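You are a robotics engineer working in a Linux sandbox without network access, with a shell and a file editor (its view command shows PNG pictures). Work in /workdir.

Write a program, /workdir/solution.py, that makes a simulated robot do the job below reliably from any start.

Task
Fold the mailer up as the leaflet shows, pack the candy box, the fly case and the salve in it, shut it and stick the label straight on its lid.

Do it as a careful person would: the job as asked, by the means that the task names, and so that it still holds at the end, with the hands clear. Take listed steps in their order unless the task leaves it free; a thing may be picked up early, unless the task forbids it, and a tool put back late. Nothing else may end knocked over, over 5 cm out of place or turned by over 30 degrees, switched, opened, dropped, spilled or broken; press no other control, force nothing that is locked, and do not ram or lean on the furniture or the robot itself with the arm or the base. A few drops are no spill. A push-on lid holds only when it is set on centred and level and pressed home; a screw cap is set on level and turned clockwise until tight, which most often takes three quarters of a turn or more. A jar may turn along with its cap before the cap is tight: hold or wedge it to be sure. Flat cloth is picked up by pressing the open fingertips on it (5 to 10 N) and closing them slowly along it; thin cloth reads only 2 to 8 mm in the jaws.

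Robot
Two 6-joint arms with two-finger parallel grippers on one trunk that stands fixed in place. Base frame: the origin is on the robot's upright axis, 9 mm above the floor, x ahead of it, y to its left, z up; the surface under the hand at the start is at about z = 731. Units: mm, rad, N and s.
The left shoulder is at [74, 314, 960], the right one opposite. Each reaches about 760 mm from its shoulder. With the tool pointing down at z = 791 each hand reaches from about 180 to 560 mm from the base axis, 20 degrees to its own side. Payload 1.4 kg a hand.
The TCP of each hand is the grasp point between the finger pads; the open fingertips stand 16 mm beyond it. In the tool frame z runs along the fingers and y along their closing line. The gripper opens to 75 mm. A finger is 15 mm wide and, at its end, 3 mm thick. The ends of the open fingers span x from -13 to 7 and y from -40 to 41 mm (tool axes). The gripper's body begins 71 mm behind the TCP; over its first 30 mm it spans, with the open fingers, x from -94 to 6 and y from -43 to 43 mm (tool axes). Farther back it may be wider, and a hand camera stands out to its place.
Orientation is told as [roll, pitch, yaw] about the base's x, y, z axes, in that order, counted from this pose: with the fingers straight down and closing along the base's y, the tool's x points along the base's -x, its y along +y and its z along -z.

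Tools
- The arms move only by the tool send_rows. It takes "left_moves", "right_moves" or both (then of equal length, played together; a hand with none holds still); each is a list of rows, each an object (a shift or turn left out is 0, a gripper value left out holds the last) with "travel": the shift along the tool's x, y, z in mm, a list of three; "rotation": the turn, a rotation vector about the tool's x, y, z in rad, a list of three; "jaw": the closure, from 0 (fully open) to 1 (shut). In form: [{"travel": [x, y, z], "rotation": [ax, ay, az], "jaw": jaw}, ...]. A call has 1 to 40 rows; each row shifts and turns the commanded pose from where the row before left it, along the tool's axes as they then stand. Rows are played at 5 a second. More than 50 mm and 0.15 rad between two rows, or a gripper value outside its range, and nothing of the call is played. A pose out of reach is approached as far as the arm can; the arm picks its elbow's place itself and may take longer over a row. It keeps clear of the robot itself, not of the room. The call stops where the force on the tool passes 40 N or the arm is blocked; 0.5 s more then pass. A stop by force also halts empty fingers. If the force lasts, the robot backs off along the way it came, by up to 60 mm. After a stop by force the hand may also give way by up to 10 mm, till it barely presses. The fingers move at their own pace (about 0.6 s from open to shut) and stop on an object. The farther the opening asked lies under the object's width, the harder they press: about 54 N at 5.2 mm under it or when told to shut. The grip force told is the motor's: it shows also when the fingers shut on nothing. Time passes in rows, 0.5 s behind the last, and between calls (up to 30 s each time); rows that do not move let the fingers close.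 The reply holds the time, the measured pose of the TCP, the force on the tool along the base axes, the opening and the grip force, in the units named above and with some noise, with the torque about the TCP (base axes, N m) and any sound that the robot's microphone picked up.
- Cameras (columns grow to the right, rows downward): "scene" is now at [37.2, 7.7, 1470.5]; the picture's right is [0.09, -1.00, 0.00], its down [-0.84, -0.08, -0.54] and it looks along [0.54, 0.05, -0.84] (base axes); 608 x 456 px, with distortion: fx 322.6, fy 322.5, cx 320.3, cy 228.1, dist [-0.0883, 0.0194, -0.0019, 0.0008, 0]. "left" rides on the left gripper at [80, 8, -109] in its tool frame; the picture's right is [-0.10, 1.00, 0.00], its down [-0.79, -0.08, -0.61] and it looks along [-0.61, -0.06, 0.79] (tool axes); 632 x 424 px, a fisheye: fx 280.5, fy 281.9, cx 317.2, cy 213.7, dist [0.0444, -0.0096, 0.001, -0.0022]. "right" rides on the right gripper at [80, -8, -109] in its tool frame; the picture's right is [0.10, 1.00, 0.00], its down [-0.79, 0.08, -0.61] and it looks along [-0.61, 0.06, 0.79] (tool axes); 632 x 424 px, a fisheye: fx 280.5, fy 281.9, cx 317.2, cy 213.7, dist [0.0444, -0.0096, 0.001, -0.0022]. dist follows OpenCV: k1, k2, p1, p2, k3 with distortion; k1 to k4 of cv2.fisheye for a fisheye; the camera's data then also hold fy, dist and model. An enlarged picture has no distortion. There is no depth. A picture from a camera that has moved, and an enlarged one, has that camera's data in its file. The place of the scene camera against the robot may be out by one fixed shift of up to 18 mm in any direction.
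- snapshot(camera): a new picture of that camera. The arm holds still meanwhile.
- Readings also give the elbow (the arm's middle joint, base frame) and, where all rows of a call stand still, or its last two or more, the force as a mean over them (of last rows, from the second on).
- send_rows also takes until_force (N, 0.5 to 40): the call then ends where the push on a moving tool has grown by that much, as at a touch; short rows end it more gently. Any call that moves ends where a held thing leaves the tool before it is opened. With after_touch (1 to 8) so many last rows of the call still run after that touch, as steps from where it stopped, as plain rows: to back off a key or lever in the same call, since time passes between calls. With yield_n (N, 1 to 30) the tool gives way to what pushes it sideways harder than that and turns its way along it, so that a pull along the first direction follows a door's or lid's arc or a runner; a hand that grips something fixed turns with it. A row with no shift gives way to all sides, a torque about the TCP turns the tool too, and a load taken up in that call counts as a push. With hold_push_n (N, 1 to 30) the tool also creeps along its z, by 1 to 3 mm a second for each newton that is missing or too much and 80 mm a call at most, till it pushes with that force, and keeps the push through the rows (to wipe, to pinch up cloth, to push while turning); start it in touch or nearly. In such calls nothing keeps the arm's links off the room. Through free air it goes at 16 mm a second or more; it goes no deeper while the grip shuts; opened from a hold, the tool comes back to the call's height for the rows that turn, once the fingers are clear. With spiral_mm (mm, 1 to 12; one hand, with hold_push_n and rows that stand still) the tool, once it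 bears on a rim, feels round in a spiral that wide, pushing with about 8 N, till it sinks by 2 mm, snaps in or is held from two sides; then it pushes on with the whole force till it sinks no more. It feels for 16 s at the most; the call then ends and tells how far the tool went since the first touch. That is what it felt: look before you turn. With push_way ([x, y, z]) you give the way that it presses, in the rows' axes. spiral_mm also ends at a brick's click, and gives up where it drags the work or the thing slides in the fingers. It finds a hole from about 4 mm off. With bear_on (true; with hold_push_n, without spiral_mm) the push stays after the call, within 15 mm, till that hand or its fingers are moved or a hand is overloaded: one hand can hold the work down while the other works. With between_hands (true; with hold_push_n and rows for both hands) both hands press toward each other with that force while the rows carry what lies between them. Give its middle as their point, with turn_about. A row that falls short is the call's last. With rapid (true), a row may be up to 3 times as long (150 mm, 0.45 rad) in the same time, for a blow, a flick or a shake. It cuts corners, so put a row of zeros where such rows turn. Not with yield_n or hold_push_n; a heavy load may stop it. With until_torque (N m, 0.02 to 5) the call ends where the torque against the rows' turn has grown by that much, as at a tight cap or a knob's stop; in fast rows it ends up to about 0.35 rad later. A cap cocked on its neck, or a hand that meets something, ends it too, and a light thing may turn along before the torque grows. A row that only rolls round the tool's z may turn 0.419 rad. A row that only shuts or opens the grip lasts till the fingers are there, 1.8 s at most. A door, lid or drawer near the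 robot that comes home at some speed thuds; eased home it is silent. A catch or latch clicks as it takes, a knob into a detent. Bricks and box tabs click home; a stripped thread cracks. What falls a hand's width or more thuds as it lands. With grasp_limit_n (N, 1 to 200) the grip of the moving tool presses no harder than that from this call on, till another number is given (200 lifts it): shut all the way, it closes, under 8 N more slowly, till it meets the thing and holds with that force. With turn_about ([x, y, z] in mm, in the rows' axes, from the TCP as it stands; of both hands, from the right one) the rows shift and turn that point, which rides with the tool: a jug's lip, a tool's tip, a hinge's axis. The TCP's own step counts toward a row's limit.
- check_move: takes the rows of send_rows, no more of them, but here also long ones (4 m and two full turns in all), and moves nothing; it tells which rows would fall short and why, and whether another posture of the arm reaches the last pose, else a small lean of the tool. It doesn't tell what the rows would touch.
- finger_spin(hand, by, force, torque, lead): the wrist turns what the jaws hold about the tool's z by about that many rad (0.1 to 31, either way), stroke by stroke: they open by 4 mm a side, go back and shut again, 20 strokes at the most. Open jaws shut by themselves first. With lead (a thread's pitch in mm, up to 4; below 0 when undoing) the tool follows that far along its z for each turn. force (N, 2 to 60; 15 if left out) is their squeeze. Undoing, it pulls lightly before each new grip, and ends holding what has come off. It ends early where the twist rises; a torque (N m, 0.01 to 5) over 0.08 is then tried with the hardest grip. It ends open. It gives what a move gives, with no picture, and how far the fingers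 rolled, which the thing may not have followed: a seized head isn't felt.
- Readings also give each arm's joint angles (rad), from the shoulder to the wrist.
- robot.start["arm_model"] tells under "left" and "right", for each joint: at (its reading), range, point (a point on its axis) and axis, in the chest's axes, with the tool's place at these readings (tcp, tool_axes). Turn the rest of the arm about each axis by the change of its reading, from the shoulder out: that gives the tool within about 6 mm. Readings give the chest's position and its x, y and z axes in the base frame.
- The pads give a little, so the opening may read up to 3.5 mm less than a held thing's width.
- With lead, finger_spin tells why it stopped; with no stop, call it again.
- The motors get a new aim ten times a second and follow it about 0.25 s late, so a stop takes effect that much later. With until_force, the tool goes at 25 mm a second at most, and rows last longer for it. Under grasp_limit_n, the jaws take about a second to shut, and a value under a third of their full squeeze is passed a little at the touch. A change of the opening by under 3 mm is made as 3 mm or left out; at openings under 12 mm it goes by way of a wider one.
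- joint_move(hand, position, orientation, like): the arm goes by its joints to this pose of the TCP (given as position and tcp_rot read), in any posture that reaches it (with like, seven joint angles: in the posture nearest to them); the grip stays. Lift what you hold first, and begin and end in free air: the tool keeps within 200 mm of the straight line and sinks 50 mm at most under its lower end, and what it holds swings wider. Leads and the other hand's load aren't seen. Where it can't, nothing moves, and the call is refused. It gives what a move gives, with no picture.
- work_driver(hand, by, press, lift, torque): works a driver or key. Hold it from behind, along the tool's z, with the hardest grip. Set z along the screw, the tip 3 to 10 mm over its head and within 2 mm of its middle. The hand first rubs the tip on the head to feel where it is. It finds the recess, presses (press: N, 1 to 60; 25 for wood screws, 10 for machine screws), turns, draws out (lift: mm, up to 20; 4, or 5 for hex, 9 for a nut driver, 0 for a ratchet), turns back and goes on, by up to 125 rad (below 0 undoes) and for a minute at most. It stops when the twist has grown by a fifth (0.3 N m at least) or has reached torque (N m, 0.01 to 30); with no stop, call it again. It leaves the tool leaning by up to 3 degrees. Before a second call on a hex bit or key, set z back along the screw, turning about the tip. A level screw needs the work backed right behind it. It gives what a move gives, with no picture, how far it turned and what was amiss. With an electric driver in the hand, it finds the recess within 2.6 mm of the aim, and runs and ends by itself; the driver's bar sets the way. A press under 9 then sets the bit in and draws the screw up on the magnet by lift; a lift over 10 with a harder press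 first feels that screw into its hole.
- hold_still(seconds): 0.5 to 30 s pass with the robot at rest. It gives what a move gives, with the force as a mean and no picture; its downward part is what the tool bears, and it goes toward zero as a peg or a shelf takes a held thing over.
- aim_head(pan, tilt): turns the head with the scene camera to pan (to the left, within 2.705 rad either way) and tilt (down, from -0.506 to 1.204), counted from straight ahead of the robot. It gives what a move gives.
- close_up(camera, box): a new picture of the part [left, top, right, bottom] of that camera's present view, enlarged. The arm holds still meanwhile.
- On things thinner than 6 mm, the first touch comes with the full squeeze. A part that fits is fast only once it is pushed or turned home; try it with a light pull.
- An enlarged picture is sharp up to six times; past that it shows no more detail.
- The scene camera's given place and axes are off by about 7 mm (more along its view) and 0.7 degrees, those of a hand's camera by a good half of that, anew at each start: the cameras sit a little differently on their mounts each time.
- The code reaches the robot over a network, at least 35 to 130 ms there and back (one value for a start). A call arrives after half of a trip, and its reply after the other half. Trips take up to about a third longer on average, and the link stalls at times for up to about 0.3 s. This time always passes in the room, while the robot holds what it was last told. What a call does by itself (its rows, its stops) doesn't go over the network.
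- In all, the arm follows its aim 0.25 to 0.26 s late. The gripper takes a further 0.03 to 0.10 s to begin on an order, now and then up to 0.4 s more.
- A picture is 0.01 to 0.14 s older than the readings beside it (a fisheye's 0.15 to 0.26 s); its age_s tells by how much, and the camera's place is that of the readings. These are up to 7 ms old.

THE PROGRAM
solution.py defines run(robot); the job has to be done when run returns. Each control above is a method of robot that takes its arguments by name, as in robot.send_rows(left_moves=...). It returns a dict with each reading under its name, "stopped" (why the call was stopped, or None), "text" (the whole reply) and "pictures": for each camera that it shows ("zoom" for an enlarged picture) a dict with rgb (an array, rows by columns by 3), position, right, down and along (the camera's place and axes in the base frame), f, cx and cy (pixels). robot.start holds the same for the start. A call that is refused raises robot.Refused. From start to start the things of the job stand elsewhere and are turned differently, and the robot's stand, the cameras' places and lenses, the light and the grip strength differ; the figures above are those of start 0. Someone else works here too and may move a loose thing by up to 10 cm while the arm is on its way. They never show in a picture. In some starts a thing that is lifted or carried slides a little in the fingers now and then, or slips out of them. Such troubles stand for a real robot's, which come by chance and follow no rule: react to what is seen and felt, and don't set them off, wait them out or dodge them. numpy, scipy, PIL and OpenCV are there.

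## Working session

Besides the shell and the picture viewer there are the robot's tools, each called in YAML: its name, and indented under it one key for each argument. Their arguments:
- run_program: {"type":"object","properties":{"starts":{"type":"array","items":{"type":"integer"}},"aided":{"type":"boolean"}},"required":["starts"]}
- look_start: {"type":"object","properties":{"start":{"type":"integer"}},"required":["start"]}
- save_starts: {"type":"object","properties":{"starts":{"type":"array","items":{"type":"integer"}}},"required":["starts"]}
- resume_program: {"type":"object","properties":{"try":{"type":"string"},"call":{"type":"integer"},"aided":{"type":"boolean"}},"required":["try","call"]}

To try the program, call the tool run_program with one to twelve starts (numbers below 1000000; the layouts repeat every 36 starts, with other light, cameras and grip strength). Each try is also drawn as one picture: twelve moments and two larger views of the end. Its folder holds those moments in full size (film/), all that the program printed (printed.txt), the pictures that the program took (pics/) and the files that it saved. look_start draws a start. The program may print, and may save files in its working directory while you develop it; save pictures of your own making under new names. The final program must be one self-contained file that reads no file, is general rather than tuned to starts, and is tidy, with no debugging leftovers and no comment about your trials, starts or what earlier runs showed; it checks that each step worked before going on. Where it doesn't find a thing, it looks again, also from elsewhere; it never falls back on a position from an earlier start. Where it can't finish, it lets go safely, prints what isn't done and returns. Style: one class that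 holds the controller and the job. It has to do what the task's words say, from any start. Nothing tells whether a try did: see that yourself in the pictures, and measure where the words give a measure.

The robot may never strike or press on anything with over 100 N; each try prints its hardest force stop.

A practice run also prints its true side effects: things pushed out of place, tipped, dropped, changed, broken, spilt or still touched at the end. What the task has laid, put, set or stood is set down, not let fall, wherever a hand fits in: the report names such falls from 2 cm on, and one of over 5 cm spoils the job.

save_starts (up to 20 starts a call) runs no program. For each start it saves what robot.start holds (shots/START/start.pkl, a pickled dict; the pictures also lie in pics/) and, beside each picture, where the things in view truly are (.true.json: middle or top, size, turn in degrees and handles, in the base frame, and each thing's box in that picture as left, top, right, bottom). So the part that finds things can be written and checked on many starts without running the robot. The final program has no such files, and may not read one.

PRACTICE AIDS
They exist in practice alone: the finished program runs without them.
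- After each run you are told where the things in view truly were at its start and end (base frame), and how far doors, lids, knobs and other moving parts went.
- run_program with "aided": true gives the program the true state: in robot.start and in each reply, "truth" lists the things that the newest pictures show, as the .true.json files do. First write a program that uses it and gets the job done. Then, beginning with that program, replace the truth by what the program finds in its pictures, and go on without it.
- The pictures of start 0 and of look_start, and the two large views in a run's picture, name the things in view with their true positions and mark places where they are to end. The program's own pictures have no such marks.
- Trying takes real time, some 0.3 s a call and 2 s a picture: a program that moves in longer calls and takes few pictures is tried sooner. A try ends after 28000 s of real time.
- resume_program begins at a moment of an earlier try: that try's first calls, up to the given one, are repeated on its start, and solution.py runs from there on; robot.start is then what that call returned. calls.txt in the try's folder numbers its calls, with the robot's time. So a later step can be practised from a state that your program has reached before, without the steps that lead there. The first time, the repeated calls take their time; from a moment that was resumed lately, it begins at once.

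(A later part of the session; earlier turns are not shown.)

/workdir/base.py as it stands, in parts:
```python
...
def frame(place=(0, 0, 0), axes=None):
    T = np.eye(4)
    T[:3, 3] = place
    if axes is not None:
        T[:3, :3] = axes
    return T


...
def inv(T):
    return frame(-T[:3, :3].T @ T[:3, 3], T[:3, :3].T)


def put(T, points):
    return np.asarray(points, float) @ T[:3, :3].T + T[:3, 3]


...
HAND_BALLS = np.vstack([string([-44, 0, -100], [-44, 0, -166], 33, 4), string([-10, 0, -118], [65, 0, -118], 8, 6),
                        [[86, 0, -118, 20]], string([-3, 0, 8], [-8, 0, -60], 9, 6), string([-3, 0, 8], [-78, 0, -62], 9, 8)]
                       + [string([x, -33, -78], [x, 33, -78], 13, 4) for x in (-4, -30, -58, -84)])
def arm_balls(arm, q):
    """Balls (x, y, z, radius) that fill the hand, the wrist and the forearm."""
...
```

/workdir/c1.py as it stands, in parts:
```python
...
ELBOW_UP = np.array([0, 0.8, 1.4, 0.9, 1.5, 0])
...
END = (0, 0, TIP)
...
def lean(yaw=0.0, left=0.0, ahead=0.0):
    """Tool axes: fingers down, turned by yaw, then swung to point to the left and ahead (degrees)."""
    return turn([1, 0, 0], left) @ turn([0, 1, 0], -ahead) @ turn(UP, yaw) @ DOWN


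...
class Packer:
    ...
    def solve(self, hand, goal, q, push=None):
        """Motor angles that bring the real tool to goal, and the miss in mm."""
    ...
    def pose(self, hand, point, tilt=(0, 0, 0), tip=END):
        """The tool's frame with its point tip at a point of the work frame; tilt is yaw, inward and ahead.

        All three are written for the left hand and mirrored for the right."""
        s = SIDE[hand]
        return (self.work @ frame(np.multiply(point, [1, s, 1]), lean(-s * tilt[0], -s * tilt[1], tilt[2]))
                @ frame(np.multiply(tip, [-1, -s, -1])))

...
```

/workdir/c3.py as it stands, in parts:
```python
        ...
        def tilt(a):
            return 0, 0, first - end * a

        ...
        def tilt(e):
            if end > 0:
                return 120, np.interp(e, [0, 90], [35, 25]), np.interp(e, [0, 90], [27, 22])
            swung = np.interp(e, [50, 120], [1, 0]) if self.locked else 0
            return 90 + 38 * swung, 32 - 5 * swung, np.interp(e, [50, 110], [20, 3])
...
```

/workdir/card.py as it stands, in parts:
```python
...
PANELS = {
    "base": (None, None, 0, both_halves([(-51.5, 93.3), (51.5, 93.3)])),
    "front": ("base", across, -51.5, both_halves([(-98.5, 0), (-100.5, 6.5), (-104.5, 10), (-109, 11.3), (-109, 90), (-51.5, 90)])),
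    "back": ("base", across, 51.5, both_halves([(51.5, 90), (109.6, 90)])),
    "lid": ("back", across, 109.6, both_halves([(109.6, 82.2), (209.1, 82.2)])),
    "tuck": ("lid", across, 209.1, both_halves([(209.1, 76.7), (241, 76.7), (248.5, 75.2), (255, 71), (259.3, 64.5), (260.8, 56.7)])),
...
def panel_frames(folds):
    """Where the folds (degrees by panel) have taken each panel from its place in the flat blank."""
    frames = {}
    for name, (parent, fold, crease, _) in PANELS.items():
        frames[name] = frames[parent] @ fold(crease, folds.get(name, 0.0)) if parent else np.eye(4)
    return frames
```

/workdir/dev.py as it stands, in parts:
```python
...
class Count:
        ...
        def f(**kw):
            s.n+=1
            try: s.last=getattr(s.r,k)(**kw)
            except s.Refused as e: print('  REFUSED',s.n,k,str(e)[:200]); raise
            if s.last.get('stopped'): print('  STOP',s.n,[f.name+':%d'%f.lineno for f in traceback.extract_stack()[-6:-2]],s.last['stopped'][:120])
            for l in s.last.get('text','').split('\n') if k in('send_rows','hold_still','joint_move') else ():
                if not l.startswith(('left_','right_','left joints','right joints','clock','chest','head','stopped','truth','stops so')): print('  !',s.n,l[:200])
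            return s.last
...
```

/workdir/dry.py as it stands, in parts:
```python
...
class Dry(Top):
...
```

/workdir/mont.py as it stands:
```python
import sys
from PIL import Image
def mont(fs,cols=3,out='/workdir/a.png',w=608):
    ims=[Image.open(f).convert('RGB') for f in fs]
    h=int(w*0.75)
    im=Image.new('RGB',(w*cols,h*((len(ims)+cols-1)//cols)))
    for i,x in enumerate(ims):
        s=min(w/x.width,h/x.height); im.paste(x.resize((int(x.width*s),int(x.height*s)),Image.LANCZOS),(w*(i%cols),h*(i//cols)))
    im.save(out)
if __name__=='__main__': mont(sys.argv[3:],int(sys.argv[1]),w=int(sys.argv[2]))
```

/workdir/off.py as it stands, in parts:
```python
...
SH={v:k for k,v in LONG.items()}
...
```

```bash
cd /workdir; awk '$1>=215 && $1<=252' runs/090_start4/trace.txt | cut -c1-200; echo; awk '$1>=496 && $1<=552' runs/090_start12/trace.txt | cut -c1-200
```

```text
215 fold_ear:14 R -8,33,16 e -0,0,1 F 1,-1,3 w0.0 | 
216 pin:1 R -5,34,8 e 3,1,7 F -2,2,22 w0.0 | 
217 fold_ear:15 L 21,170,119 e 1,0,-1 F -3,-1,0 w0.0 | 
218 fold_ear:15 L 134,139,43 e 25,11,32 F -6,6,11 w0.0 | Lt=0 Li=71 x=423 y=41 yaw=-12
219 fold_ear:16 L 78,130,28 e 20,3,17 F -0,-1,1 w0.0 | Lbe=-26 Lt=4 Li=66 Rbe=-29 x=421
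220 fold_ear:16 L 78,134,28 e 20,7,17 F 4,0,2 w0.0 | 
221 fold_ear:16 L 81,133,30 e 23,6,19 F 6,-1,4 w0.0 | 
222 fold_ear:16 L 50,129,20 e 5,0,9 F 3,2,2 w0.0 | Lt=1 Li=71 x=417 y=44 yaw=-8
223 fold_ear:16 L 14,112,7 e -20,-12,-7 F 2,0,-2 w0.0 | Lt=6 Li=66
224 fold_ear:16 L 16,113,15 e -7,-4,-4 F 4,0,-2 w0.0 | 
225 fold_ear:17 L 14,97,20 e -3,-7,0 F 2,0,-3 w0.0 | 
226 fold_ear:17 L 16,80,20 e -1,-8,-0 F -3,1,1 w0.0 | 
227 fold_ear:17 L 25,67,21 e 2,-4,1 F -3,3,2 w0.0 | 
228 fold_ear:17 L 42,56,25 e 7,-3,5 F -2,2,2 w0.0 | lid=0
230 fold_ear:19 L -0,124,77 e -0,-1,2 F 1,-2,-3 w0.0 | 
231 withdraw:5 L -220,331,257 e 1,1,-0 F -2,-3,-2 w0.0  R -115,461,256 e -1,-1,-1 F -2,-2,-3 w0.0 | 
233 fold_ear:14 R -31,50,107 e -1,2,-0 F -3,4,1 w0.0 | 
234 fold_ear:14 R -11,34,14 e -3,1,-1 F -2,2,2 w0.0 | 
235 pin:1 R -7,32,10 e 1,-1,8 F -2,1,23 w0.0 | 
236 fold_ear:15 L 21,171,117 e 1,1,-3 F -3,-0,1 w0.0 | 
237 fold_ear:15 L 127,139,39 e 21,11,28 F -4,5,9 w0.0 | Lt=0 Li=71 x=423 y=42 yaw=-12
238 fold_ear:16 L 86,136,37 e 28,9,26 F 1,0,1 w0.0 | B=79 Lbe=-8 Lt=5 Li=66
239 fold_ear:16 L 88,136,40 e 30,9,29 F 4,0,6 w0.0 | Lbe=-7
240 fold_ear:16 L 86,136,39 e 28,9,28 F 3,1,6 w0.0 | 
241 fold_ear:16 L 71,138,39 e 26,9,28 F 3,5,5 w0.0 | B=86 Lbe=5
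242 fold_ear:16 L 59,135,42 e 26,11,27 F 3,6,8 w0.0 | B=89 Lbe=21
243 fold_ear:16 L 41,129,40 e 18,12,21 F -1,10,9 w0.0 | Lbe=41
244 fold_ear:17 L 35,126,38 e 18,22,18 F -4,8,9 w0.0 | Lbe=49
245 fold_ear:17 L 20,84,36 e 3,-20,16 F -3,2,2 w0.0 | Lbe=103
246 fold_ear:17 L 16,77,21 e -1,-11,1 F -2,2,2 w0.0 | B=78 Lbe=49
247 fold_ear:17 L 26,67,22 e 3,-5,2 F -4,2,1 w0.0 | 
248 fold_ear:17 L 41,57,24 e 6,-2,4 F -4,3,2 w0.0 | 
250 fold_ear:19 L 3,126,78 e 3,1,3 F 1,-1,-2 w0.0 | 
251 withdraw:5 L -223,328,255 e 1,0,-2 F -1,-2,-2 w0.0  R -115,462,255 e -2,-2,-2 F 0,-2,-2 w0.0 | 

497 fold_ear:14 L -37,52,103 e -8,3,-4 F -1,3,-0 w0.0 | 
498 fold_ear:14 L -11,35,12 e -3,2,-3 F -2,0,2 w0.0 | 
499 pin:1 L -9,25,9 e -1,-8,8 F -2,-1,22 w0.0 | lid=-1
500 fold_ear:15 R 22,171,120 e 2,1,-0 F -4,2,1 w0.0 | 
501 fold_ear:15 R 137,140,51 e 27,12,40 F -4,5,10 w0.0 | Ri=80 Rw=-12 x=450 y=9 yaw=14
502 fold_ear:16 R 94,129,45 e 36,2,34 F 3,-0,1 w0.0 | Ri=85 Rw=-1 x=445 y=7 yaw=10
503 fold_ear:16 R 95,128,47 e 37,1,36 F 7,-2,3 w0.0 | 
504 fold_ear:16 R 75,127,44 e 30,-1,33 F 6,-0,3 w0.0 | Rbe=-41 Ri=90 x=439 y=4 yaw=5
505 fold_ear:16 R 47,113,35 e 14,-12,20 F 4,-1,-0 w0.0 | Ri=83 x=436 yaw=2
506 fold_ear:16 R 12,95,18 e -12,-22,-1 F 3,-1,-3 w0.0 | Rbe=-37 Rt=5 Ri=69
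507 fold_ear:17 R 12,98,17 e -5,-7,-3 F -0,1,-2 w0.0 | 
508 fold_ear:17 R 20,83,26 e 4,-6,6 F 1,-0,1 w0.0 | 
509 fold_ear:17 R 23,71,24 e 2,-4,4 F -4,3,1 w0.0 | 
510 fold_ear:17 R 34,61,24 e 3,-1,4 F -5,4,2 w0.0 | 
512 fold_ear:19 R -1,123,71 e -1,-2,-4 F 4,-1,-3 w0.0 | 
513 withdraw:5 L -126,422,240 e -1,0,-4 F -2,-2,-2 w0.0  R -240,368,244 e -2,-2,-0 F -3,-2,-3 w0.0 | 
515 fold_ear:14 L -34,53,105 e -5,5,-2 F -3,4,0 w0.0 | 
516 fold_ear:14 L -10,35,15 e -2,2,0 F 0,1,1 w0.0 | 
517 pin:1 L -9,32,7 e -1,-1,6 F -3,2,23 w0.0 | 
518 fold_ear:15 R 17,170,119 e -3,0,-1 F -1,0,3 w0.0 | 
519 fold_ear:15 R 139,138,53 e 27,10,42 F -6,5,11 w0.0 | Ri=78 Rw=-14 x=445 y=7 yaw=8
520 fold_ear:16 R 93,126,47 e 35,-1,36 F 4,1,3 w0.0 | Ri=84 Rw=-1 x=440 yaw=4
521 fold_ear:16 R 90,125,47 e 32,-2,36 F 7,-1,4 w0.0 | Ri=85 y=5
522 fold_ear:16 R 73,119,44 e 28,-9,33 F 7,2,1 w0.0 | Rbe=-42 Ri=94 x=434 yaw=1
523 fold_ear:16 R 33,110,25 e -1,-15,10 F 2,1,2 w0.0 | Rbe=-37 Rt=2 Ri=81
524 fold_ear:16 R 10,103,15 e -13,-15,-4 F -2,1,-2 w0.0 | Rt=4 Ri=69
525 fold_ear:17 R 12,98,18 e -5,-6,-2 F -1,2,-3 w0.0 | 
526 fold_ear:17 R 19,83,26 e 3,-6,6 F -1,2,2 w0.0 | 
527 fold_ear:17 R 26,69,27 e 5,-5,7 F -2,2,1 w0.0 | 
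528 fold_ear:17 R 38,58,28 e 7,-4,8 F -2,2,2 w0.0 | 
530 fold_ear:19 R -1,125,75 e -1,0,-0 F 3,-2,-3 w0.0 | 
531 withdraw:5 L -164,407,239 e -2,-1,-5 F -2,-1,-1 w0.0  R -192,392,245 e -0,0,1 F 1,-2,0 w0.0 | y=3
533 fold_ear:14 L -35,52,103 e -5,4,-3 F 0,0,1 w0.0 | 
534 fold_ear:14 L -13,35,12 e -5,2,-3 F -1,2,2 w0.0 | 
535 pin:1 L -14,33,6 e -6,-0,5 F -5,4,25 w0.0 | 
536 fold_ear:15 R 18,171,119 e -2,1,-1 F -2,0,2 w0.0 | 
537 fold_ear:15 R 139,138,52 e 27,10,41 F -4,6,11 w0.0 | Ri=77 Rw=-14 x=443 y=7 yaw=6
538 fold_ear:16 R 81,127,35 e 23,-0,24 F 2,0,4 w0.0 | Rt=0 Ri=70 x=440 y=5 yaw=4
539 fold_ear:16 R 83,127,36 e 25,-0,25 F 5,2,5 w0.0 | 
540 fold_ear:16 R 81,127,35 e 23,0,24 F 8,2,4 w0.0 | 
541 fold_ear:16 R 64,122,33 e 19,-6,22 F 6,2,2 w0.0 | Rt=2 Ri=74 x=435 y=3 yaw=0
542 fold_ear:16 R 20,111,12 e -13,-14,-3 F 3,-1,-3 w0.0 | Rt=4 Ri=69
543 fold_ear:16 R 17,113,13 e -7,-4,-5 F -0,0,-4 w0.0 | 
544 fold_ear:17 R 15,97,20 e -2,-8,-0 F -1,1,-2 w0.0 | 
545 fold_ear:17 R 21,82,25 e 5,-8,5 F -2,2,1 w0.0 | 
546 fold_ear:17 R 26,70,25 e 5,-5,5 F -2,2,1 w0.0 | 
547 fold_ear:17 R 39,59,27 e 8,-3,7 F -4,4,2 w0.0 | Rw=-1
549 fold_ear:19 R -3,124,71 e -3,-1,-4 F -1,-1,-2 w0.0 | 
550 withdraw:5 L -180,398,239 e -2,-2,-5 F -2,-2,-2 w0.0  R -175,397,243 e -1,-2,-0 F -4,-2,-3 w0.0 | 
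552 let_go:1 L -180,400,239 e -1,-1,-4 F -0,-2,-1 w15.0  R -176,397,244 e -1,-2,0 F -1,-2,-2 w15.0 | 
```

```bash
cd /workdir && rm -f a.png; python3 mont.py 3 520 runs/090_start4/v_194*.png runs/090_start4/v_213*.png runs/090_start4/v_252*.png runs/090_start12/v_496*.png runs/090_start12/v_514*.png runs/090_start12/v_551*.png
```

```text
(no output)
```

View /workdir/a.png

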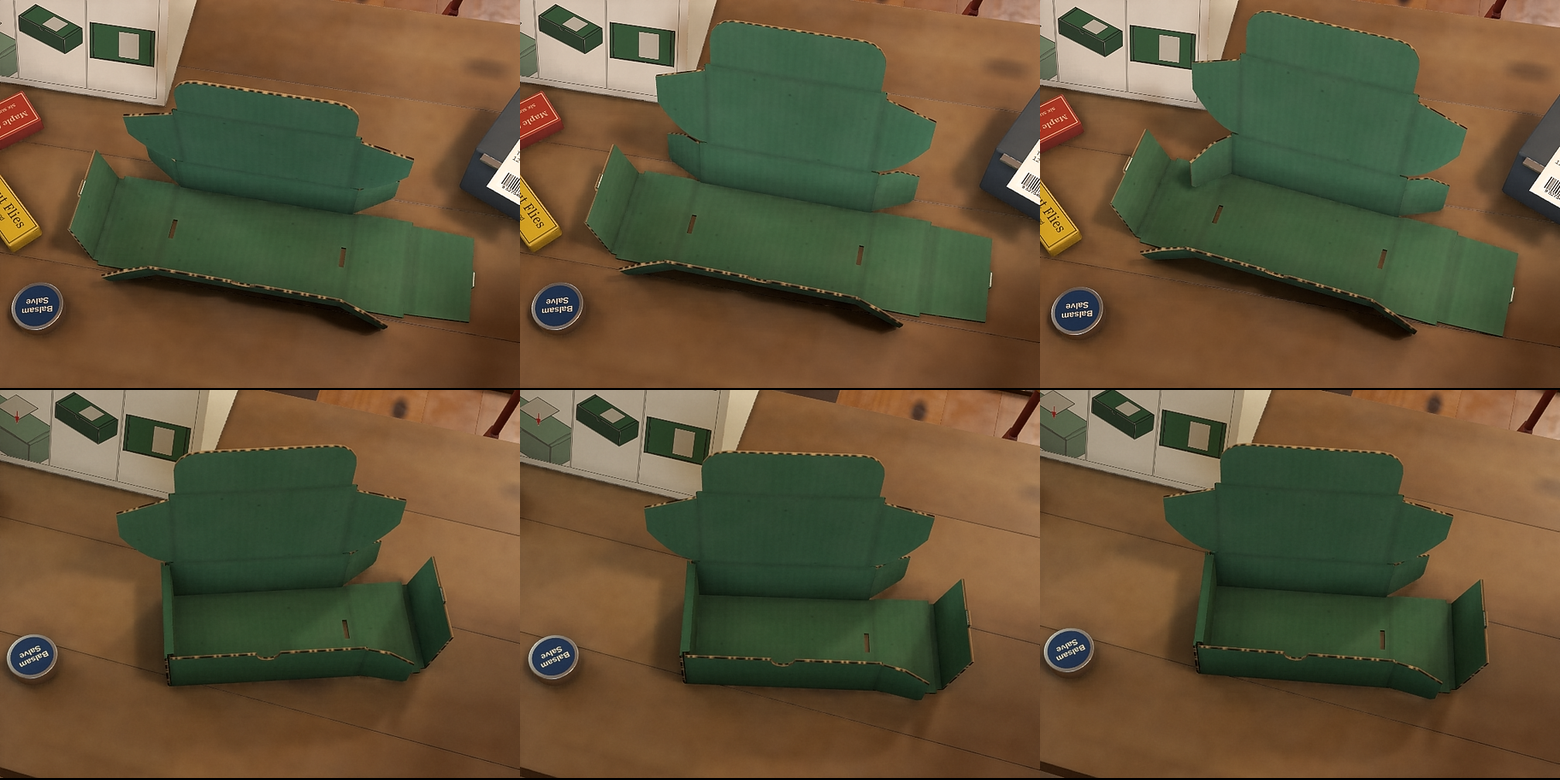

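```bash
cd /workdir && cat card.py off.py all.py; sed -n 1,200p base.py
```

```text
def across(x, angle):
    """The fold about a crease that runs across the mailer at x."""
    return about([x, 0, 0], [0, -np.sign(x), 0], angle)


def alongside(y, angle):
    """The fold about a crease that runs along the mailer at y."""
    return about([0, y, 0], [np.sign(y), 0, 0], angle)


def both_halves(half):
    return half + [(x, -y) for x, y in half[::-1] if y]


# The blank's panels in its own frame (x toward the lid, y to the left): parent, fold, crease and outline.
PANELS = {
    "base": (None, None, 0, both_halves([(-51.5, 93.3), (51.5, 93.3)])),
    "front": ("base", across, -51.5, both_halves([(-98.5, 0), (-100.5, 6.5), (-104.5, 10), (-109, 11.3), (-109, 90), (-51.5, 90)])),
    "back": ("base", across, 51.5, both_halves([(51.5, 90), (109.6, 90)])),
    "lid": ("back", across, 109.6, both_halves([(109.6, 82.2), (209.1, 82.2)])),
    "tuck": ("lid", across, 209.1, both_halves([(209.1, 76.7), (241, 76.7), (248.5, 75.2), (255, 71), (259.3, 64.5), (260.8, 56.7)])),
}
for side, s in (("left", 1), ("right", -1)):
    for name, parent, crease, outline in [
            ("front ear", "front", 90, [(-107, 90), (-105.5, 113), (-91.5, 136.5), (-58.5, 136.5), (-55, 133), (-55, 90)]),
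            ("back ear", "back", 90, [(55, 90), (55, 133), (58.5, 136.5), (91.5, 136.5), (105.5, 113), (107, 90)]),
            ("wing", "lid", 82.2, [(111.5, 82.2), (116, 94.5), (124, 106), (133, 115), (146, 125), (156, 130), (185.5, 130), (202, 82.2)]),
            ("outer", "base", 93.3, [(-52.5, 93.3), (-52.5, 151.3), (52.5, 151.3), (52.5, 93.3)]),
            ("top", side + " outer", 151.3, [(-48.5, 151.3), (-48.5, 158.2), (48.5, 158.2), (48.5, 151.3)]),
            ("inner", side + " top", 158.2, [(-48.5, 158.2), (-45, 213.5), (45, 213.5), (48.5, 158.2)])]:
        PANELS[side + " " + name] = (parent, alongside, s * crease, [(x, s * y) for x, y in outline[::s]])


def panel_frames(folds):
    """Where the folds (degrees by panel) have taken each panel from its place in the flat blank."""
    frames = {}
    for name, (parent, fold, crease, _) in PANELS.items():
        frames[name] = frames[parent] @ fold(crease, folds.get(name, 0.0)) if parent else np.eye(4)
    return frames
import os,pickle,glob,sys,itertools,time
FILES='base card vis track things c1 c2 c3 c4'.split()
def source(): return ''.join(open(f+'.py').read()+('' if f[0]=='c' and f!='card' else '\n\n') for f in FILES)
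exec(compile(source(),'SRC','exec'))
np.set_printoptions(precision=1,suppress=True,linewidth=200)
from scipy.spatial import cKDTree
LONG={'F':'front','B':'back','lid':'lid','tuck':'tuck',**{a+k:b+' '+v for a,b in (('L','left'),('R','right')) for k,v in dict(fe='front ear',be='back ear',w='wing',o='outer',t='top',i='inner').items()}}
SH={v:k for k,v in LONG.items()}
LAY=pickle.load(open('lay.pkl','rb'))
START=pickle.load(open('shots/0/start.pkl','rb'))
class Rb:
    start=START; Refused=KeyError
    def __getattr__(s,k): return lambda **kw: START
class Dry(Packer):
    "records per step: worst reach miss, arm-arm gap, obstacle gap, balls in box frame"
    def __init__(s,x=440,y=0,a=0,lay=None,z=741):
        Packer.__init__(s,Rb()); s.log={}; s.lay=lay; s.begin('init'); s.move(PARK); s.adrift=False
        if lay is not None:
            l=LAY[lay]; t=l['T']['label']; s.leaflet=l['leaf']; s.table=l['E']; s.feeder=frame(t['centre'],turn(UP,t['yaw']+90)); z=l['box'][2,3]
        s.box=s.work=frame([x,y,z],turn(UP,a)); s.log={}
    def begin(s,n): s.cur=s.log.setdefault(n,dict(miss=0,gap=99,obs=99,balls=[],rows=0))
    def note(s,*a):
        if a[0]=='drag': print(a[1][0],a[2].round(),a[3],end='')
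        if a[0]=='label by': s.lab='%s%d:%.0f'%(a[1][0],*a[2:])
    def find(s,n):
        t=LAY[s.lay]['T'][n]; return s.__dict__.setdefault('moved',{}).get(n,frame(t['centre'],turn(UP,t['yaw']+90*(n=='label'))))
    def drag(s,n,thing,taken):
        Packer.drag(s,n,thing,taken); s.moved[n]=frame(put(s.goal['left'],END)-60*UP,thing[:3,:3])
    def look(s,*a): return None
    def hand_view(s,h): return 1
    def patch_near(s,pic,n,p,*a): return s.find(n) if pic else frame(p)
    def pack(s,n,t): s.w=GOODS[n][0]; Packer.pack(s,n,t)
    def opening(s,h): return s.__dict__.get('w',1)
    def place_box(s,room): Packer.place_box(s,room); s.where(room)
    def where(s,room): print('(%.0f,%.0f,%.0f|%.0f)'%(*s.box[:2,3],heading(s.box),s.drawbacks([s.box],room)[0]),end='')
    def aim(s,h): return (s.q[h],s.goal[h],s.push[h])
    def play(s,plan,jaw,rest=0,**k):
        c=s.cur; n=len(next(iter(plan.values()))); c['rows']+=n+3+rest
        B={h:arm_balls(s.arm[h],s.q[h]) for h in HANDS}
        f=sys._getframe()
        while f.f_code.co_name in('play','move','go','come','sweep','bend','press','hold'): f=f.f_back
        for i in range(n-1,-1,-2):
            for h in plan:
                q,g,p=plan[h][i]; B[h]=b=arm_balls(s.arm[h],q); D=inv(g)@true_tool(s.arm[h],q,p)
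                m=np.hypot(np.linalg.norm(D[:3,3]),57*np.linalg.norm(rotvec(D))); o=s.clearance(b)
                if m>c['miss']: c['miss']=m; c['miss@']=(h[0],f.f_lineno)
                if o<c['obs']: c['obs']=o; c['obs@']=(h[0],f.f_lineno)
                c['balls'].append(np.c_[put(inv(s.box),b[:,:3]),b[:,3]])
            g=ball_gap(*B.values())
            if g<c['gap']: c['gap']=g; c['gap@']=f.f_lineno
    def bend(s,hand,place,angles,tilt,*a,**k): s.sweep(hand,place,angles,tilt); s.cur['rows']+=3*len(angles)
    def settle(s,*a): pass
    def reaches(s,*a): return True
    def anchor(s): pass
    def tool(s,h): return s.goal[h]
    def attempt(s,e,step,*a):
        s.begin(step.__name__+''.join(str(x)[0] for x in a if not isinstance(x,np.ndarray))); Packer.attempt(s,e,step,*a); s.clicks=1
    def survey(s,e): s.folds.update(e)
    def wait(s,t): s.cur['rows']+=5*t
    def report(s,miss=3,gap=5,obs=5): return ' '.join(n+':'+','.join('%s%.0f'%(k[0],c[k]) for k,bad in (('miss',c['miss']>miss),('gap',c['gap']<gap),('obs',c['obs']<obs)) if bad) for n,c in s.log.items() if c['miss']>miss or c['gap']<gap or c['obs']<obs)
exec(open('off.py').read())
for s in map(int,sys.argv[1:]):
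    j=Dry(lay=s); j.box=LAY[s]['box']; print(s,end=' ')
    try:
        j.place_blank(); j.where(FOR_BLANK); j.fold_up(); j.pack_all(); j.shut()
    except RuntimeError as e: print(e,end=' ')
    print('',*[n for n in j.log if 'drag' in n],j.__dict__.get('lab'),j.report(5,5,5),'%.0fs'%sum(c['rows']/5 for c in j.log.values()))
import re
from contextlib import suppress
from itertools import product

import numpy as np
import cv2
from scipy.optimize import least_squares
from scipy.spatial import cKDTree
from scipy.spatial.transform import Rotation as Rot

DOWN = np.diag([-1.0, 1.0, -1.0])
HANDS = ("left", "right")
TIP = 16.0


def unit(v):
    v = np.asarray(v, float)
    return v / np.linalg.norm(v, axis=-1, keepdims=True)


def turn(axis, degrees):
    return cv2.Rodrigues(unit(axis) * np.radians(degrees))[0]


def frame(place=(0, 0, 0), axes=None):
    T = np.eye(4)
    T[:3, 3] = place
    if axes is not None:
        T[:3, :3] = axes
    return T


def small(x):
    """The frame for a shift and a rotation vector."""
    return frame(x[:3], cv2.Rodrigues(np.array(x[3:6], float))[0])


def rotvec(R):
    return Rot.from_matrix(R[:3, :3]).as_rotvec()


def inv(T):
    return frame(-T[:3, :3].T @ T[:3, 3], T[:3, :3].T)


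def put(T, points):
    return np.asarray(points, float) @ T[:3, :3].T + T[:3, 3]


def about(point, axis, degrees):
    R = turn(axis, degrees)
    return frame(np.asarray(point, float) - R @ point, R)


def between(A, B, t):
    R = cv2.Rodrigues(rotvec(A[:3, :3].T @ B[:3, :3]) * t)[0]
    return frame(A[:3, 3] + t * (B[:3, 3] - A[:3, 3]), A[:3, :3] @ R)


def camera_frame(pic):
    return frame(pic["position"], Rot.from_matrix(np.array([pic["right"], pic["down"], pic["along"]]).T).as_matrix())


def project(pic, points):
    """Pixels of points that are given in the camera's frame."""
    x, y, z = np.moveaxis(np.asarray(points, float), -1, 0)
    k = pic.get("dist")
    if pic.get("model") == "fisheye":
        r = np.maximum(np.hypot(x, y), 1e-9)
        a = np.minimum(np.arctan2(r, z), 1.5)
        s = a * (1 + k[0] * a**2 + k[1] * a**4 + k[2] * a**6 + k[3] * a**8) / r
        u, v = x * s, y * s
    else:
        u, v = x / np.maximum(z, 1.0), y / np.maximum(z, 1.0)
        if k is not None:
            q = u * u + v * v
            s = 1 + k[0] * q + k[1] * q * q + k[4] * q**3
            u, v = (u * s + 2 * k[2] * u * v + k[3] * (q + 2 * u * u),
                    v * s + k[2] * (q + 2 * v * v) + 2 * k[3] * u * v)
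    return np.stack([pic["cx"] + pic["f"] * u, pic["cy"] + pic.get("fy", pic["f"]) * v], -1)


def rays(pic, pixels):
    """Unit rays in the camera's frame through pixels."""
    p = np.asarray(pixels, float).reshape(-1, 1, 2)
    K = np.array([[pic["f"], 0, pic["cx"]], [0, pic.get("fy", pic["f"]), pic["cy"]], [0, 0, 1]])
    k = np.array(pic.get("dist", np.zeros(5)), float)
    undo = cv2.fisheye.undistortPoints if pic.get("model") == "fisheye" else cv2.undistortPoints
    return unit(np.c_[undo(p, K, k)[:, 0], np.ones(len(p))])


def sample(image, pixels):
    p = np.asarray(pixels, np.float32)
    out = cv2.remap(image, p.reshape(-1, p.shape[-2], 2), None, cv2.INTER_LINEAR)
    return out.reshape(p.shape[:-1] + image.shape[2:])


JOINTS = [0, 1, 3, 4, 5, 6]
STRAIGHTEST_ELBOW = 0.5


def arm_model(start, hand):
    m = start["arm_model"][hand]
    chest = np.array(start["chest position"])
    limits = np.array(m["range"])[JOINTS]
    limits[2, 0] = STRAIGHTEST_ELBOW
    return dict(error=np.zeros((5, 6)), at=np.array(m["at"])[JOINTS], range=limits,
                point=np.array(m["point"])[JOINTS] + chest, axis=unit(np.array(m["axis"])[JOINTS]),
                tool=frame(m["tcp"] + chest, Rot.from_matrix(np.array(m["tool_axes"]).T).as_matrix()))


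def forward(arm, q):
    """The tool's frame, its Jacobian and the joints' places."""
    T = np.eye(4)
    axes, points = [], []
    for p, a, angle in zip(arm["point"], arm["axis"], q - arm["at"]):
        axes.append(T[:3, :3] @ a)
        points.append(put(T, p))
        R = cv2.Rodrigues(a * angle)[0]
        T = T @ frame(p - R @ p, R)
    T = T @ arm["tool"]
    axes, points = np.array(axes), np.array(points)
    return T, np.vstack([np.cross(axes, T[:3, 3] - points).T, axes.T]), points


def weight_torques(T, J, points):
    """About what the arm's own weight puts on each joint, in N m."""
    masses = [(1, 1.5, points[1:3].mean(0)), (2, 1.0, points[2:4].mean(0)), (3, 0.45, points[4]),
              (4, 0.4, points[5]), (5, 0.7, put(T, [-40, 0, -90]))]
    torques = np.zeros(6)
    for last, mass, centre in masses:
        lever = centre - points
        torques[:last + 1] += 0.0098 * mass * (J[4] * lever[:, 0] - J[3] * lever[:, 1])[:last + 1]
    return torques


FLEX = np.array([1.5, 1.0, 1.5, 5, 5, 5]) / 1000
PLAY = 0.003


def true_tool(arm, q, push=None, error=None):
    """Where the tool really is at the motor angles q: base, joint zeros, sag and play corrected."""
    e = arm["error"] if error is None else error
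    T, J, points = forward(arm, q)
    g = weight_torques(T, J, points)
    q = q + e[1] + e[2] * g + e[3] * np.tanh(g / 0.1)
    if push is not None:
        load = -J[:3].T @ push / 1000
        q = q + FLEX * load + PLAY * (np.tanh((g + load) / 0.1) - np.tanh(g / 0.1))
    return small(e[0]) @ forward(arm, q)[0]


def inverse(arm, goal, q):
    """Joint angles near q for a tool frame, and by how much they miss it. Short of reach, the tool leans."""
    weight = np.array([1, 1, 1, 30, 30, 30.0])
    low, high = arm["range"].T
    for _ in range(40):
        T, J, _ = forward(arm, q)
        miss = weight * np.r_[goal[:3, 3] - T[:3, 3], cv2.Rodrigues(goal[:3, :3] @ T[:3, :3].T)[0].ravel()]
        J = J * weight[:, None]
        for _ in range(2):
            step = np.linalg.solve(J.T @ J + 2 * np.eye(6), J.T @ miss)
            J = J * np.where(step > 0, q < high, q > low)
        q = np.clip(q + step * min(1, 0.4 / (np.abs(step).max() + 1e-9)), low, high)
        if np.abs(step).max() < 0.001:
            break
    return q, float(np.linalg.norm(miss))


def string(a, b, radius, count):
    return np.c_[np.linspace(a, b, count), np.full(count, radius)]


HAND_BALLS = np.vstack([string([-44, 0, -100], [-44, 0, -166], 33, 4), string([-10, 0, -118], [65, 0, -118], 8, 6),
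                        [[86, 0, -118, 20]], string([-3, 0, 8], [-8, 0, -60], 9, 6), string([-3, 0, 8], [-78, 0, -62], 9, 8)]
                       + [string([x, -33, -78], [x, 33, -78], 13, 4) for x in (-4, -30, -58, -84)])


def arm_balls(arm, q):
    """Balls (x, y, z, radius) that fill the hand, the wrist and the forearm."""
    T, J, points = forward(arm, q)
    hub = put(T, [-44, 0, -166])
    out = unit(points[4] - hub)
    balls = np.vstack([np.c_[put(T, HAND_BALLS[:, :3]), HAND_BALLS[:, 3]], string(points[2], points[3], 45, 7),
                       string(hub + 40 * out, hub + 72 * out, 36, 2), string(points[3], hub + 40 * out, 38, 3)])
    balls[:, :3] = put(true_tool(arm, q) @ inv(T), balls[:, :3])
    return balls


def ball_gap(a, b):
    return float((np.linalg.norm(a[:, None, :3] - b[None, :, :3], axis=2) - a[:, None, 3] - b[None, :, 3]).min())
```

```bash
cd /workdir && cat geo.py | head -60; for r in 088 090; do for d in runs/${r}_start*; do echo -n "${d#runs/} "; grep -h -e 'bend_back' -e 'bend_front' $d/printed.txt | grep '^\[' | sed -e 's/|.*//' -e 's/ at .*//' -e 's/ L[ti][=~][^ ]*//g' -e 's/ [0-9]*s / /' -e 's/\[[0-9]* bend_//' -e 's/ R[fb]e[^ ]*//' | tr '\n' ' '; echo; done; done
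```

```text
import json,glob,pickle,numpy as np,collections
D=collections.defaultdict(list)
for s in range(36):
    T={}
    for c in ['scene','left','right']:
        for t in json.load(open(f'shots/{s}/pics/000_{c}.true.json'))['things']: T[t['name']]=t
    m=T['mailer']; a=np.radians(m['yaw']+90); R=np.array([[np.cos(a),-np.sin(a),0],[np.sin(a),np.cos(a),0],[0,0,1]]); o=np.array(m['centre'])
    for n,t in T.items():
        if 'pivot' in t:
            D[n].append(np.r_[R.T@(t['centre']-o),R.T@(t['pivot']-o),R.T@t['axis'],R.T@(t.get('handles',[o])[0]-o),t['shut_open']])
        elif n not in('mailer','salve','candy box','fly case','label','label feeder','mailer leaflet','mailer inside'): print(s,t)
np.set_printoptions(precision=1,suppress=True,linewidth=200)
for n in sorted(D): print(n,len(D[n]),np.mean(D[n],0))
088_start0 front] F=88~88 Lfe=-14~-14  back] B~90 Lbe=-14~-14  
088_start11 front] F~82 Lfe~-21  back] B~91 Lbe~-17  
088_start12 
088_start18 front] F=88~90 Lfe=-15~-14  back] B~90 Lbe~-15  
088_start2 
088_start20 front] F=88~91 Lfe=-18~-18  back] B~90 Lbe=-17~-16  
088_start23 front] F~85 Lfe=-6~-6  back] B~85  
088_start24 front] F~90 Lfe=-21~-21  back] B~89 Lbe~-13  
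088_start26 front] F=86~85 Lfe=-11~-12  back] B~89 Lbe=-12~-12  
088_start28 front] F=88~89 Lfe=-13~-13  back] B~90 Lbe=-16~-15  
088_start3 front] F=88~88 Lfe=-14~-14  back] B~80  back] B~91 Lbe=-15~-13  
088_start5 front] F~87 Lfe=-13~-12  back] B~91 Lbe~-16  
090_start10 front] F~88 Lfe=-16~-15  back] F~76 B~94 Lbe~-23  
090_start12 front] F~88 Lfe=-13~-13  back] F~68 B~98 Lbe~-28  
090_start13 front] F=88~89 Lfe=-16~-16  back] F=86~85 B=89~91 Lbe=-17~-16  
090_start15 front] F=93~94 Lfe=-36~-35  back] B~90 Lbe=-15~-15  
090_start2 front] F~91 Lfe=-26~-25  back] B~91 Lbe=-16~-16  
090_start23 front] F~22  front] F~89 Lfe=-11~-10  back] B~90 Lbe~-15  
090_start24 front] F~93 Lfe=-34~-35  back] B~90 Lbe~-14  
090_start26 front] F=87~85 Lfe=-13~-14  back] F=74~72 B~94 Lbe=-27~-28  
090_start3 front] F~91 Lfe=-24~-24  back] B~91 Lbe=-14~-14  
090_start4 front] F=88~89 Lfe=-18~-18  back] F~69 B~97 Lbe~-31  
090_start6 front] F~92 Lfe=-29~-27  back] B~91 Lbe~-16  
090_start8 front] F=88~89 Lfe=-15~-14  back] B~92 Lbe=-19~-19  
```

```bash
cd /workdir && cat > hc.py <<'EOF'
exec(open('off.py').read())
def cloud(folds,names=None):
    F=panel_frames(folds); out={}
    for n,(_,_,_,o) in PANELS.items():
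        o=np.array(o,np.float32); lo,hi=o.min(0),o.max(0)
        P=[(x,y,1.5) for x in np.linspace(lo[0],hi[0],2+int((hi[0]-lo[0])/3)) for y in np.linspace(lo[1],hi[1],2+int((hi[1]-lo[1])/3)) if cv2.pointPolygonTest(o,(float(x),float(y)),True)>=-0.1]
        out[n]=cKDTree(put(F[n],P))
    return out
def gaps(C,point,tilt,tip=END):
    T=frame(point,lean(-tilt[0],-tilt[1],tilt[2]))@frame(np.multiply(tip,-1))
    B=put(T,HAND_BALLS[:,:3]); out={}
    for n,t in C.items():
        d=t.query(B)[0]-HAND_BALLS[:,3]-1.5; out[n]=(d.min(),int(d.argmin()))
    d=B[:,2]-HAND_BALLS[:,3]; out['table']=(d.min(),int(d.argmin()))
    return out
def show(C,p,t,lim=8): print(np.round(p),np.round(t),' '.join('%s=%.0f(%d)'%(SH.get(n,n),*g) for n,g in gaps(C,p,t).items() if g[0]<lim))
EOF
cat > /tmp/p.py <<'EOF'
exec(open('hc.py').read())
print(len(HAND_BALLS))
for e,B in ((-15,90),(-37,90),(-31,97),(-30,79)):
    C=cloud({'back':B,'front':88,'left back ear':e,'left inner':70,'left top':5}); print('ear',e,B)
    out=max(-0.8*e,0)+max(0.5*(84-B),0); t=(120,35,27+0.6*out)
    W=np.array([(20, 170, 120), (72 + out, 160, 75), (82 + out, 128, 11)])
    for p in (W[1],(W[1]+W[2])/2,W[2]): show(C,p,t)
    show(C,(W[2]+(58,127,11))/2,(np.add(t,(120,35,27)))/2)
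    show(C,(58,127,11),(120,35,27))
EOF
python3 /tmp/p.py
```

```text
41
ear -15 90
[ 84. 160.  75.] [120.  35.  34.] Lw=7(20)
[ 89. 144.  43.] [120.  35.  34.] Lw=-1(21)
[ 94. 128.  11.] [120.  35.  34.] Lbe=-9(20) Lw=-5(36) Li=-12(25)
[ 76. 128.  11.] [120.  35.  31.] Lbe=-9(12) Lw=2(32) Li=-9(25)
[ 58 127  11] [120  35  27] Lbe=-3(11) Lo=6(11) Li=-5(25)
ear -37 90
[102. 160.  75.] [120.  35.  45.] Lw=-3(21)
[107. 144.  43.] [120.  35.  45.] Lw=-6(22) Li=6(25)
[112. 128.  11.] [120.  35.  45.] B=-0(22) lid=1(40) Lbe=-9(21) Lw=-10(36) Li=-12(25) table=7(11)
[ 85. 128.  11.] [120.  35.  36.] Lbe=-9(11) Lw=0(32) Li=-13(25)
[ 58 127  11] [120  35  27] Lo=6(11) Li=-5(25)
ear -31 97
[ 97. 160.  75.] [120.  35.  42.] Lw=-6(22)
[102. 144.  43.] [120.  35.  42.] Lw=-9(40)
[107. 128.  11.] [120.  35.  42.] B=2(22) lid=-7(40) Lbe=-7(21) Lw=-12(40) Li=-13(25) table=8(11)
[ 82. 128.  11.] [120.  35.  34.] lid=7(40) Lbe=-9(18) Lw=-7(36) Li=-12(25)
[ 58 127  11] [120  35  27] Lbe=5(11) Lw=2(32) Lo=6(11) Li=-5(25)
ear -30 79
[ 98. 160.  75.] [120.  35.  43.] Lw=7(20)
[104. 144.  43.] [120.  35.  43.] Lw=3(21)
[108. 128.  11.] [120.  35.  43.] B=6(21) Lbe=-9(20) Lw=4(32) Li=-13(25) table=7(11)
[ 83. 128.  11.] [120.  35.  35.] Lbe=-9(11) Li=-12(25)
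[ 58 127  11] [120  35  27] Lo=6(11) Li=-5(25)
```

```bash
cd /workdir && cat > /tmp/p.py <<'EOF'
exec(open('hc.py').read())
j=Dry(440,-20,0)
def arc(e,r=37,off=5,z=11):
    c,s=np.cos(np.radians(e)),np.sin(np.radians(e)); return np.array([53-r*s+off*c,90+r*c+off*s,z])
for e in (-15,-37):
    C=cloud({'back':92,'front':88,'left back ear':e,'left inner':70,'left top':5}); res=[]
    for t in itertools.product(range(0,181,15),range(0,61,10),range(0,46,9)):
      for z in (11,22):
        p=arc(e,40,13,z); g=gaps(C,p,t); m=min(v[0] for k,v in g.items() if k not in('table','left outer') or v[1] not in (11,17))
        if m>-1: res.append((m,t,z))
    print('ear',e)
    for m,t,z in sorted(res,reverse=True)[:70]:
        P=j.pose('left',arc(e,40,13,z),t); q,miss=j.solve('left',P,ELBOW_UP); b=arm_balls(j.arm['left'],q); bb=put(inv(j.box),b[:,:3])
        if miss<15: print('  %.0f'%m,t,z,'miss %.0f'%miss,'elbow %.2f'%q[2],'far x %.0f'%(bb[:,0]+b[:,3]).max())
P=j.pose('left',(94,128,11),(120,35,34)); q,miss=j.solve('left',P,ELBOW_UP); b=arm_balls(j.arm['left'],q); bb=put(inv(j.box),b[:,:3]); print(miss,q,(bb[:,0]+b[:,3]).max())
EOF
python3 /tmp/p.py
```

```text
ear -15
  9 (15, 0, 0) 22 miss 1 elbow 0.50 far x 214
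  9 (0, 0, 0) 22 miss 1 elbow 0.50 far x 218
  9 (15, 10, 0) 22 miss 0 elbow 0.62 far x 222
  9 (0, 10, 0) 22 miss 0 elbow 0.66 far x 224
  9 (15, 10, 0) 11 miss 0 elbow 0.64 far x 222
  9 (15, 20, 0) 22 miss 0 elbow 0.83 far x 223
  9 (0, 20, 0) 22 miss 0 elbow 0.85 far x 225
  9 (0, 10, 0) 11 miss 0 elbow 0.68 far x 224
  8 (15, 30, 0) 22 miss 0 elbow 0.96 far x 224
  8 (0, 30, 0) 22 miss 0 elbow 0.96 far x 226
  8 (15, 20, 0) 11 miss 0 elbow 0.84 far x 223
  8 (30, 30, 0) 22 miss 0 elbow 0.98 far x 219
  8 (0, 20, 0) 11 miss 0 elbow 0.86 far x 225
  8 (15, 40, 0) 22 miss 0 elbow 1.04 far x 225
  8 (15, 30, 0) 11 miss 0 elbow 0.96 far x 224
  8 (30, 40, 0) 22 miss 0 elbow 1.07 far x 220
  8 (0, 30, 0) 11 miss 0 elbow 0.97 far x 226
  8 (0, 40, 0) 22 miss 0 elbow 1.03 far x 226
  8 (30, 30, 0) 11 miss 0 elbow 0.99 far x 219
  8 (15, 50, 0) 22 miss 0 elbow 1.08 far x 225
  8 (15, 40, 0) 11 miss 0 elbow 1.04 far x 225
  8 (0, 50, 0) 22 miss 0 elbow 1.06 far x 227
  8 (45, 40, 0) 22 miss 0 elbow 1.13 far x 212
  8 (0, 40, 0) 11 miss 0 elbow 1.03 far x 226
  8 (30, 40, 0) 11 miss 0 elbow 1.08 far x 220
  8 (30, 50, 0) 22 miss 0 elbow 1.12 far x 220
  8 (0, 60, 0) 22 miss 0 elbow 1.06 far x 227
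  8 (15, 60, 0) 22 miss 0 elbow 1.09 far x 225
  7 (15, 50, 0) 11 miss 0 elbow 1.08 far x 225
  7 (0, 50, 0) 11 miss 0 elbow 1.06 far x 227
  7 (45, 30, 0) 22 miss 0 elbow 1.04 far x 212
  7 (30, 60, 0) 22 miss 0 elbow 1.14 far x 221
  7 (45, 50, 0) 22 miss 0 elbow 1.18 far x 213
  7 (30, 50, 0) 11 miss 0 elbow 1.12 far x 220
  7 (45, 40, 0) 11 miss 0 elbow 1.13 far x 212
  7 (45, 30, 0) 11 miss 0 elbow 1.05 far x 212
  7 (0, 60, 0) 11 miss 0 elbow 1.06 far x 227
  7 (15, 60, 0) 11 miss 0 elbow 1.09 far x 225
  7 (30, 60, 0) 11 miss 0 elbow 1.14 far x 221
  7 (45, 60, 0) 22 miss 0 elbow 1.21 far x 213
  7 (45, 50, 0) 11 miss 0 elbow 1.19 far x 213
  7 (60, 40, 0) 22 miss 0 elbow 1.20 far x 203
  7 (60, 50, 0) 22 miss 0 elbow 1.26 far x 204
  6 (60, 50, 0) 11 miss 0 elbow 1.26 far x 204
  6 (60, 40, 0) 11 miss 0 elbow 1.20 far x 203
  6 (0, 50, 9) 22 miss 0 elbow 1.43 far x 194
  6 (0, 60, 9) 22 miss 0 elbow 1.45 far x 193
  6 (15, 50, 9) 22 miss 0 elbow 1.44 far x 192
  6 (15, 60, 9) 22 miss 0 elbow 1.47 far x 191
  6 (75, 50, 0) 22 miss 0 elbow 1.34 far x 193
  6 (0, 50, 9) 11 miss 0 elbow 1.43 far x 194
  6 (30, 60, 9) 22 miss 0 elbow 1.51 far x 186
  6 (15, 50, 9) 11 miss 0 elbow 1.44 far x 192
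  6 (0, 60, 9) 11 miss 0 elbow 1.45 far x 193
  6 (15, 60, 9) 11 miss 0 elbow 1.47 far x 191
  6 (0, 40, 9) 22 miss 0 elbow 1.39 far x 194
  6 (75, 50, 0) 11 miss 0 elbow 1.34 far x 193
  6 (30, 50, 9) 22 miss 0 elbow 1.47 far x 187
  6 (45, 60, 9) 22 miss 0 elbow 1.56 far x 178
  6 (30, 60, 9) 11 miss 0 elbow 1.51 far x 186
  5 (15, 40, 9) 22 miss 0 elbow 1.39 far x 192
  5 (0, 30, 9) 22 miss 0 elbow 1.33 far x 194
  5 (0, 40, 9) 11 miss 0 elbow 1.39 far x 194
  5 (45, 60, 0) 11 miss 0 elbow 1.21 far x 213
  5 (30, 50, 9) 11 miss 0 elbow 1.47 far x 187
  5 (15, 40, 9) 11 miss 0 elbow 1.40 far x 192
  5 (30, 40, 9) 22 miss 0 elbow 1.42 far x 187
  5 (0, 30, 9) 11 miss 0 elbow 1.33 far x 194
  5 (0, 20, 9) 22 miss 0 elbow 1.24 far x 194
  5 (90, 50, 0) 22 miss 0 elbow 1.42 far x 181
ear -37
  9 (30, 0, 0) 22 miss 3 elbow 0.50 far x 210
  9 (15, 0, 0) 22 miss 3 elbow 0.50 far x 215
  8 (0, 0, 0) 22 miss 3 elbow 0.50 far x 219
  8 (30, 10, 0) 22 miss 1 elbow 0.50 far x 222
  8 (15, 10, 0) 22 miss 1 elbow 0.50 far x 227
  8 (30, 10, 0) 11 miss 1 elbow 0.50 far x 223
  8 (0, 10, 0) 22 miss 1 elbow 0.50 far x 230
  8 (15, 10, 0) 11 miss 1 elbow 0.50 far x 228
  7 (45, 10, 0) 22 miss 1 elbow 0.50 far x 217
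  6 (45, 0, 0) 22 miss 3 elbow 0.50 far x 204
  6 (45, 10, 0) 11 miss 1 elbow 0.50 far x 218
  6 (30, 20, 0) 22 miss 0 elbow 0.63 far x 230
  6 (45, 20, 0) 22 miss 0 elbow 0.70 far x 222
  6 (45, 0, 0) 11 miss 3 elbow 0.50 far x 205
  6 (15, 20, 0) 22 miss 0 elbow 0.60 far x 235
  6 (30, 0, 0) 11 miss 3 elbow 0.50 far x 211
  6 (0, 20, 0) 22 miss 0 elbow 0.63 far x 236
  6 (30, 20, 0) 11 miss 0 elbow 0.65 far x 230
  6 (45, 20, 0) 11 miss 0 elbow 0.72 far x 222
  6 (15, 20, 0) 11 miss 0 elbow 0.62 far x 235
  5 (0, 20, 0) 11 miss 0 elbow 0.65 far x 236
  5 (15, 10, 9) 22 miss 0 elbow 0.95 far x 203
  5 (0, 10, 0) 11 miss 1 elbow 0.50 far x 231
  5 (0, 10, 9) 22 miss 0 elbow 0.98 far x 205
  5 (15, 30, 0) 22 miss 0 elbow 0.79 far x 235
  5 (30, 30, 0) 22 miss 0 elbow 0.83 far x 230
  4 (0, 30, 0) 22 miss 0 elbow 0.80 far x 237
  4 (0, 60, 0) 22 miss 0 elbow 0.96 far x 238
  4 (15, 60, 0) 22 miss 0 elbow 0.99 far x 236
  4 (45, 30, 0) 22 miss 0 elbow 0.89 far x 223
  4 (0, 50, 0) 22 miss 0 elbow 0.94 far x 238
  4 (15, 30, 0) 11 miss 0 elbow 0.80 far x 235
  4 (0, 30, 0) 11 miss 0 elbow 0.81 far x 237
  4 (0, 60, 0) 11 miss 0 elbow 0.95 far x 238
  4 (0, 40, 0) 22 miss 0 elbow 0.89 far x 238
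  4 (15, 0, 9) 22 miss 0 elbow 0.72 far x 202
  4 (30, 30, 0) 11 miss 0 elbow 0.84 far x 230
  4 (15, 60, 0) 11 miss 0 elbow 0.98 far x 236
  4 (15, 50, 0) 22 miss 0 elbow 0.96 far x 236
  4 (15, 40, 0) 22 miss 0 elbow 0.90 far x 236
  4 (30, 60, 0) 22 miss 0 elbow 1.05 far x 232
  4 (60, 30, 0) 22 miss 0 elbow 0.97 far x 213
  4 (0, 50, 0) 11 miss 0 elbow 0.94 far x 238
  4 (45, 30, 0) 11 miss 0 elbow 0.90 far x 223
  4 (0, 40, 0) 11 miss 0 elbow 0.90 far x 238
  4 (30, 40, 0) 22 miss 0 elbow 0.94 far x 231
  4 (15, 50, 0) 11 miss 0 elbow 0.96 far x 236
  4 (15, 40, 0) 11 miss 0 elbow 0.91 far x 236
  4 (30, 60, 0) 11 miss 0 elbow 1.04 far x 232
  3 (30, 50, 0) 22 miss 0 elbow 1.01 far x 231
  3 (15, 20, 9) 22 miss 0 elbow 1.11 far x 203
  3 (30, 40, 0) 11 miss 0 elbow 0.95 far x 231
  3 (15, 10, 9) 11 miss 0 elbow 0.97 far x 203
  3 (45, 60, 0) 22 miss 0 elbow 1.12 far x 224
  3 (60, 30, 0) 11 miss 0 elbow 0.98 far x 213
  3 (30, 50, 0) 11 miss 0 elbow 1.01 far x 231
  3 (75, 30, 0) 22 miss 0 elbow 1.07 far x 202
  3 (0, 0, 9) 22 miss 0 elbow 0.77 far x 204
  3 (45, 40, 0) 22 miss 0 elbow 1.00 far x 224
  3 (45, 50, 0) 22 miss 0 elbow 1.08 far x 224
  3 (0, 20, 9) 22 miss 0 elbow 1.12 far x 205
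  3 (45, 60, 0) 11 miss 0 elbow 1.12 far x 224
  3 (45, 40, 0) 11 miss 0 elbow 1.01 far x 224
  2 (45, 50, 0) 11 miss 0 elbow 1.08 far x 224
  2 (60, 40, 0) 22 miss 0 elbow 1.08 far x 214
  2 (60, 60, 0) 22 miss 0 elbow 1.21 far x 215
  2 (75, 30, 0) 11 miss 0 elbow 1.08 far x 202
  2 (60, 50, 0) 22 miss 0 elbow 1.16 far x 215
  2 (60, 40, 0) 11 miss 0 elbow 1.09 far x 214
  2 (15, 0, 0) 11 miss 3 elbow 0.50 far x 216
1.0047064449168735e-08 [ 0.4  0.7  2.1 -0.5  1.3 -1.4] 97.28293105845353
```

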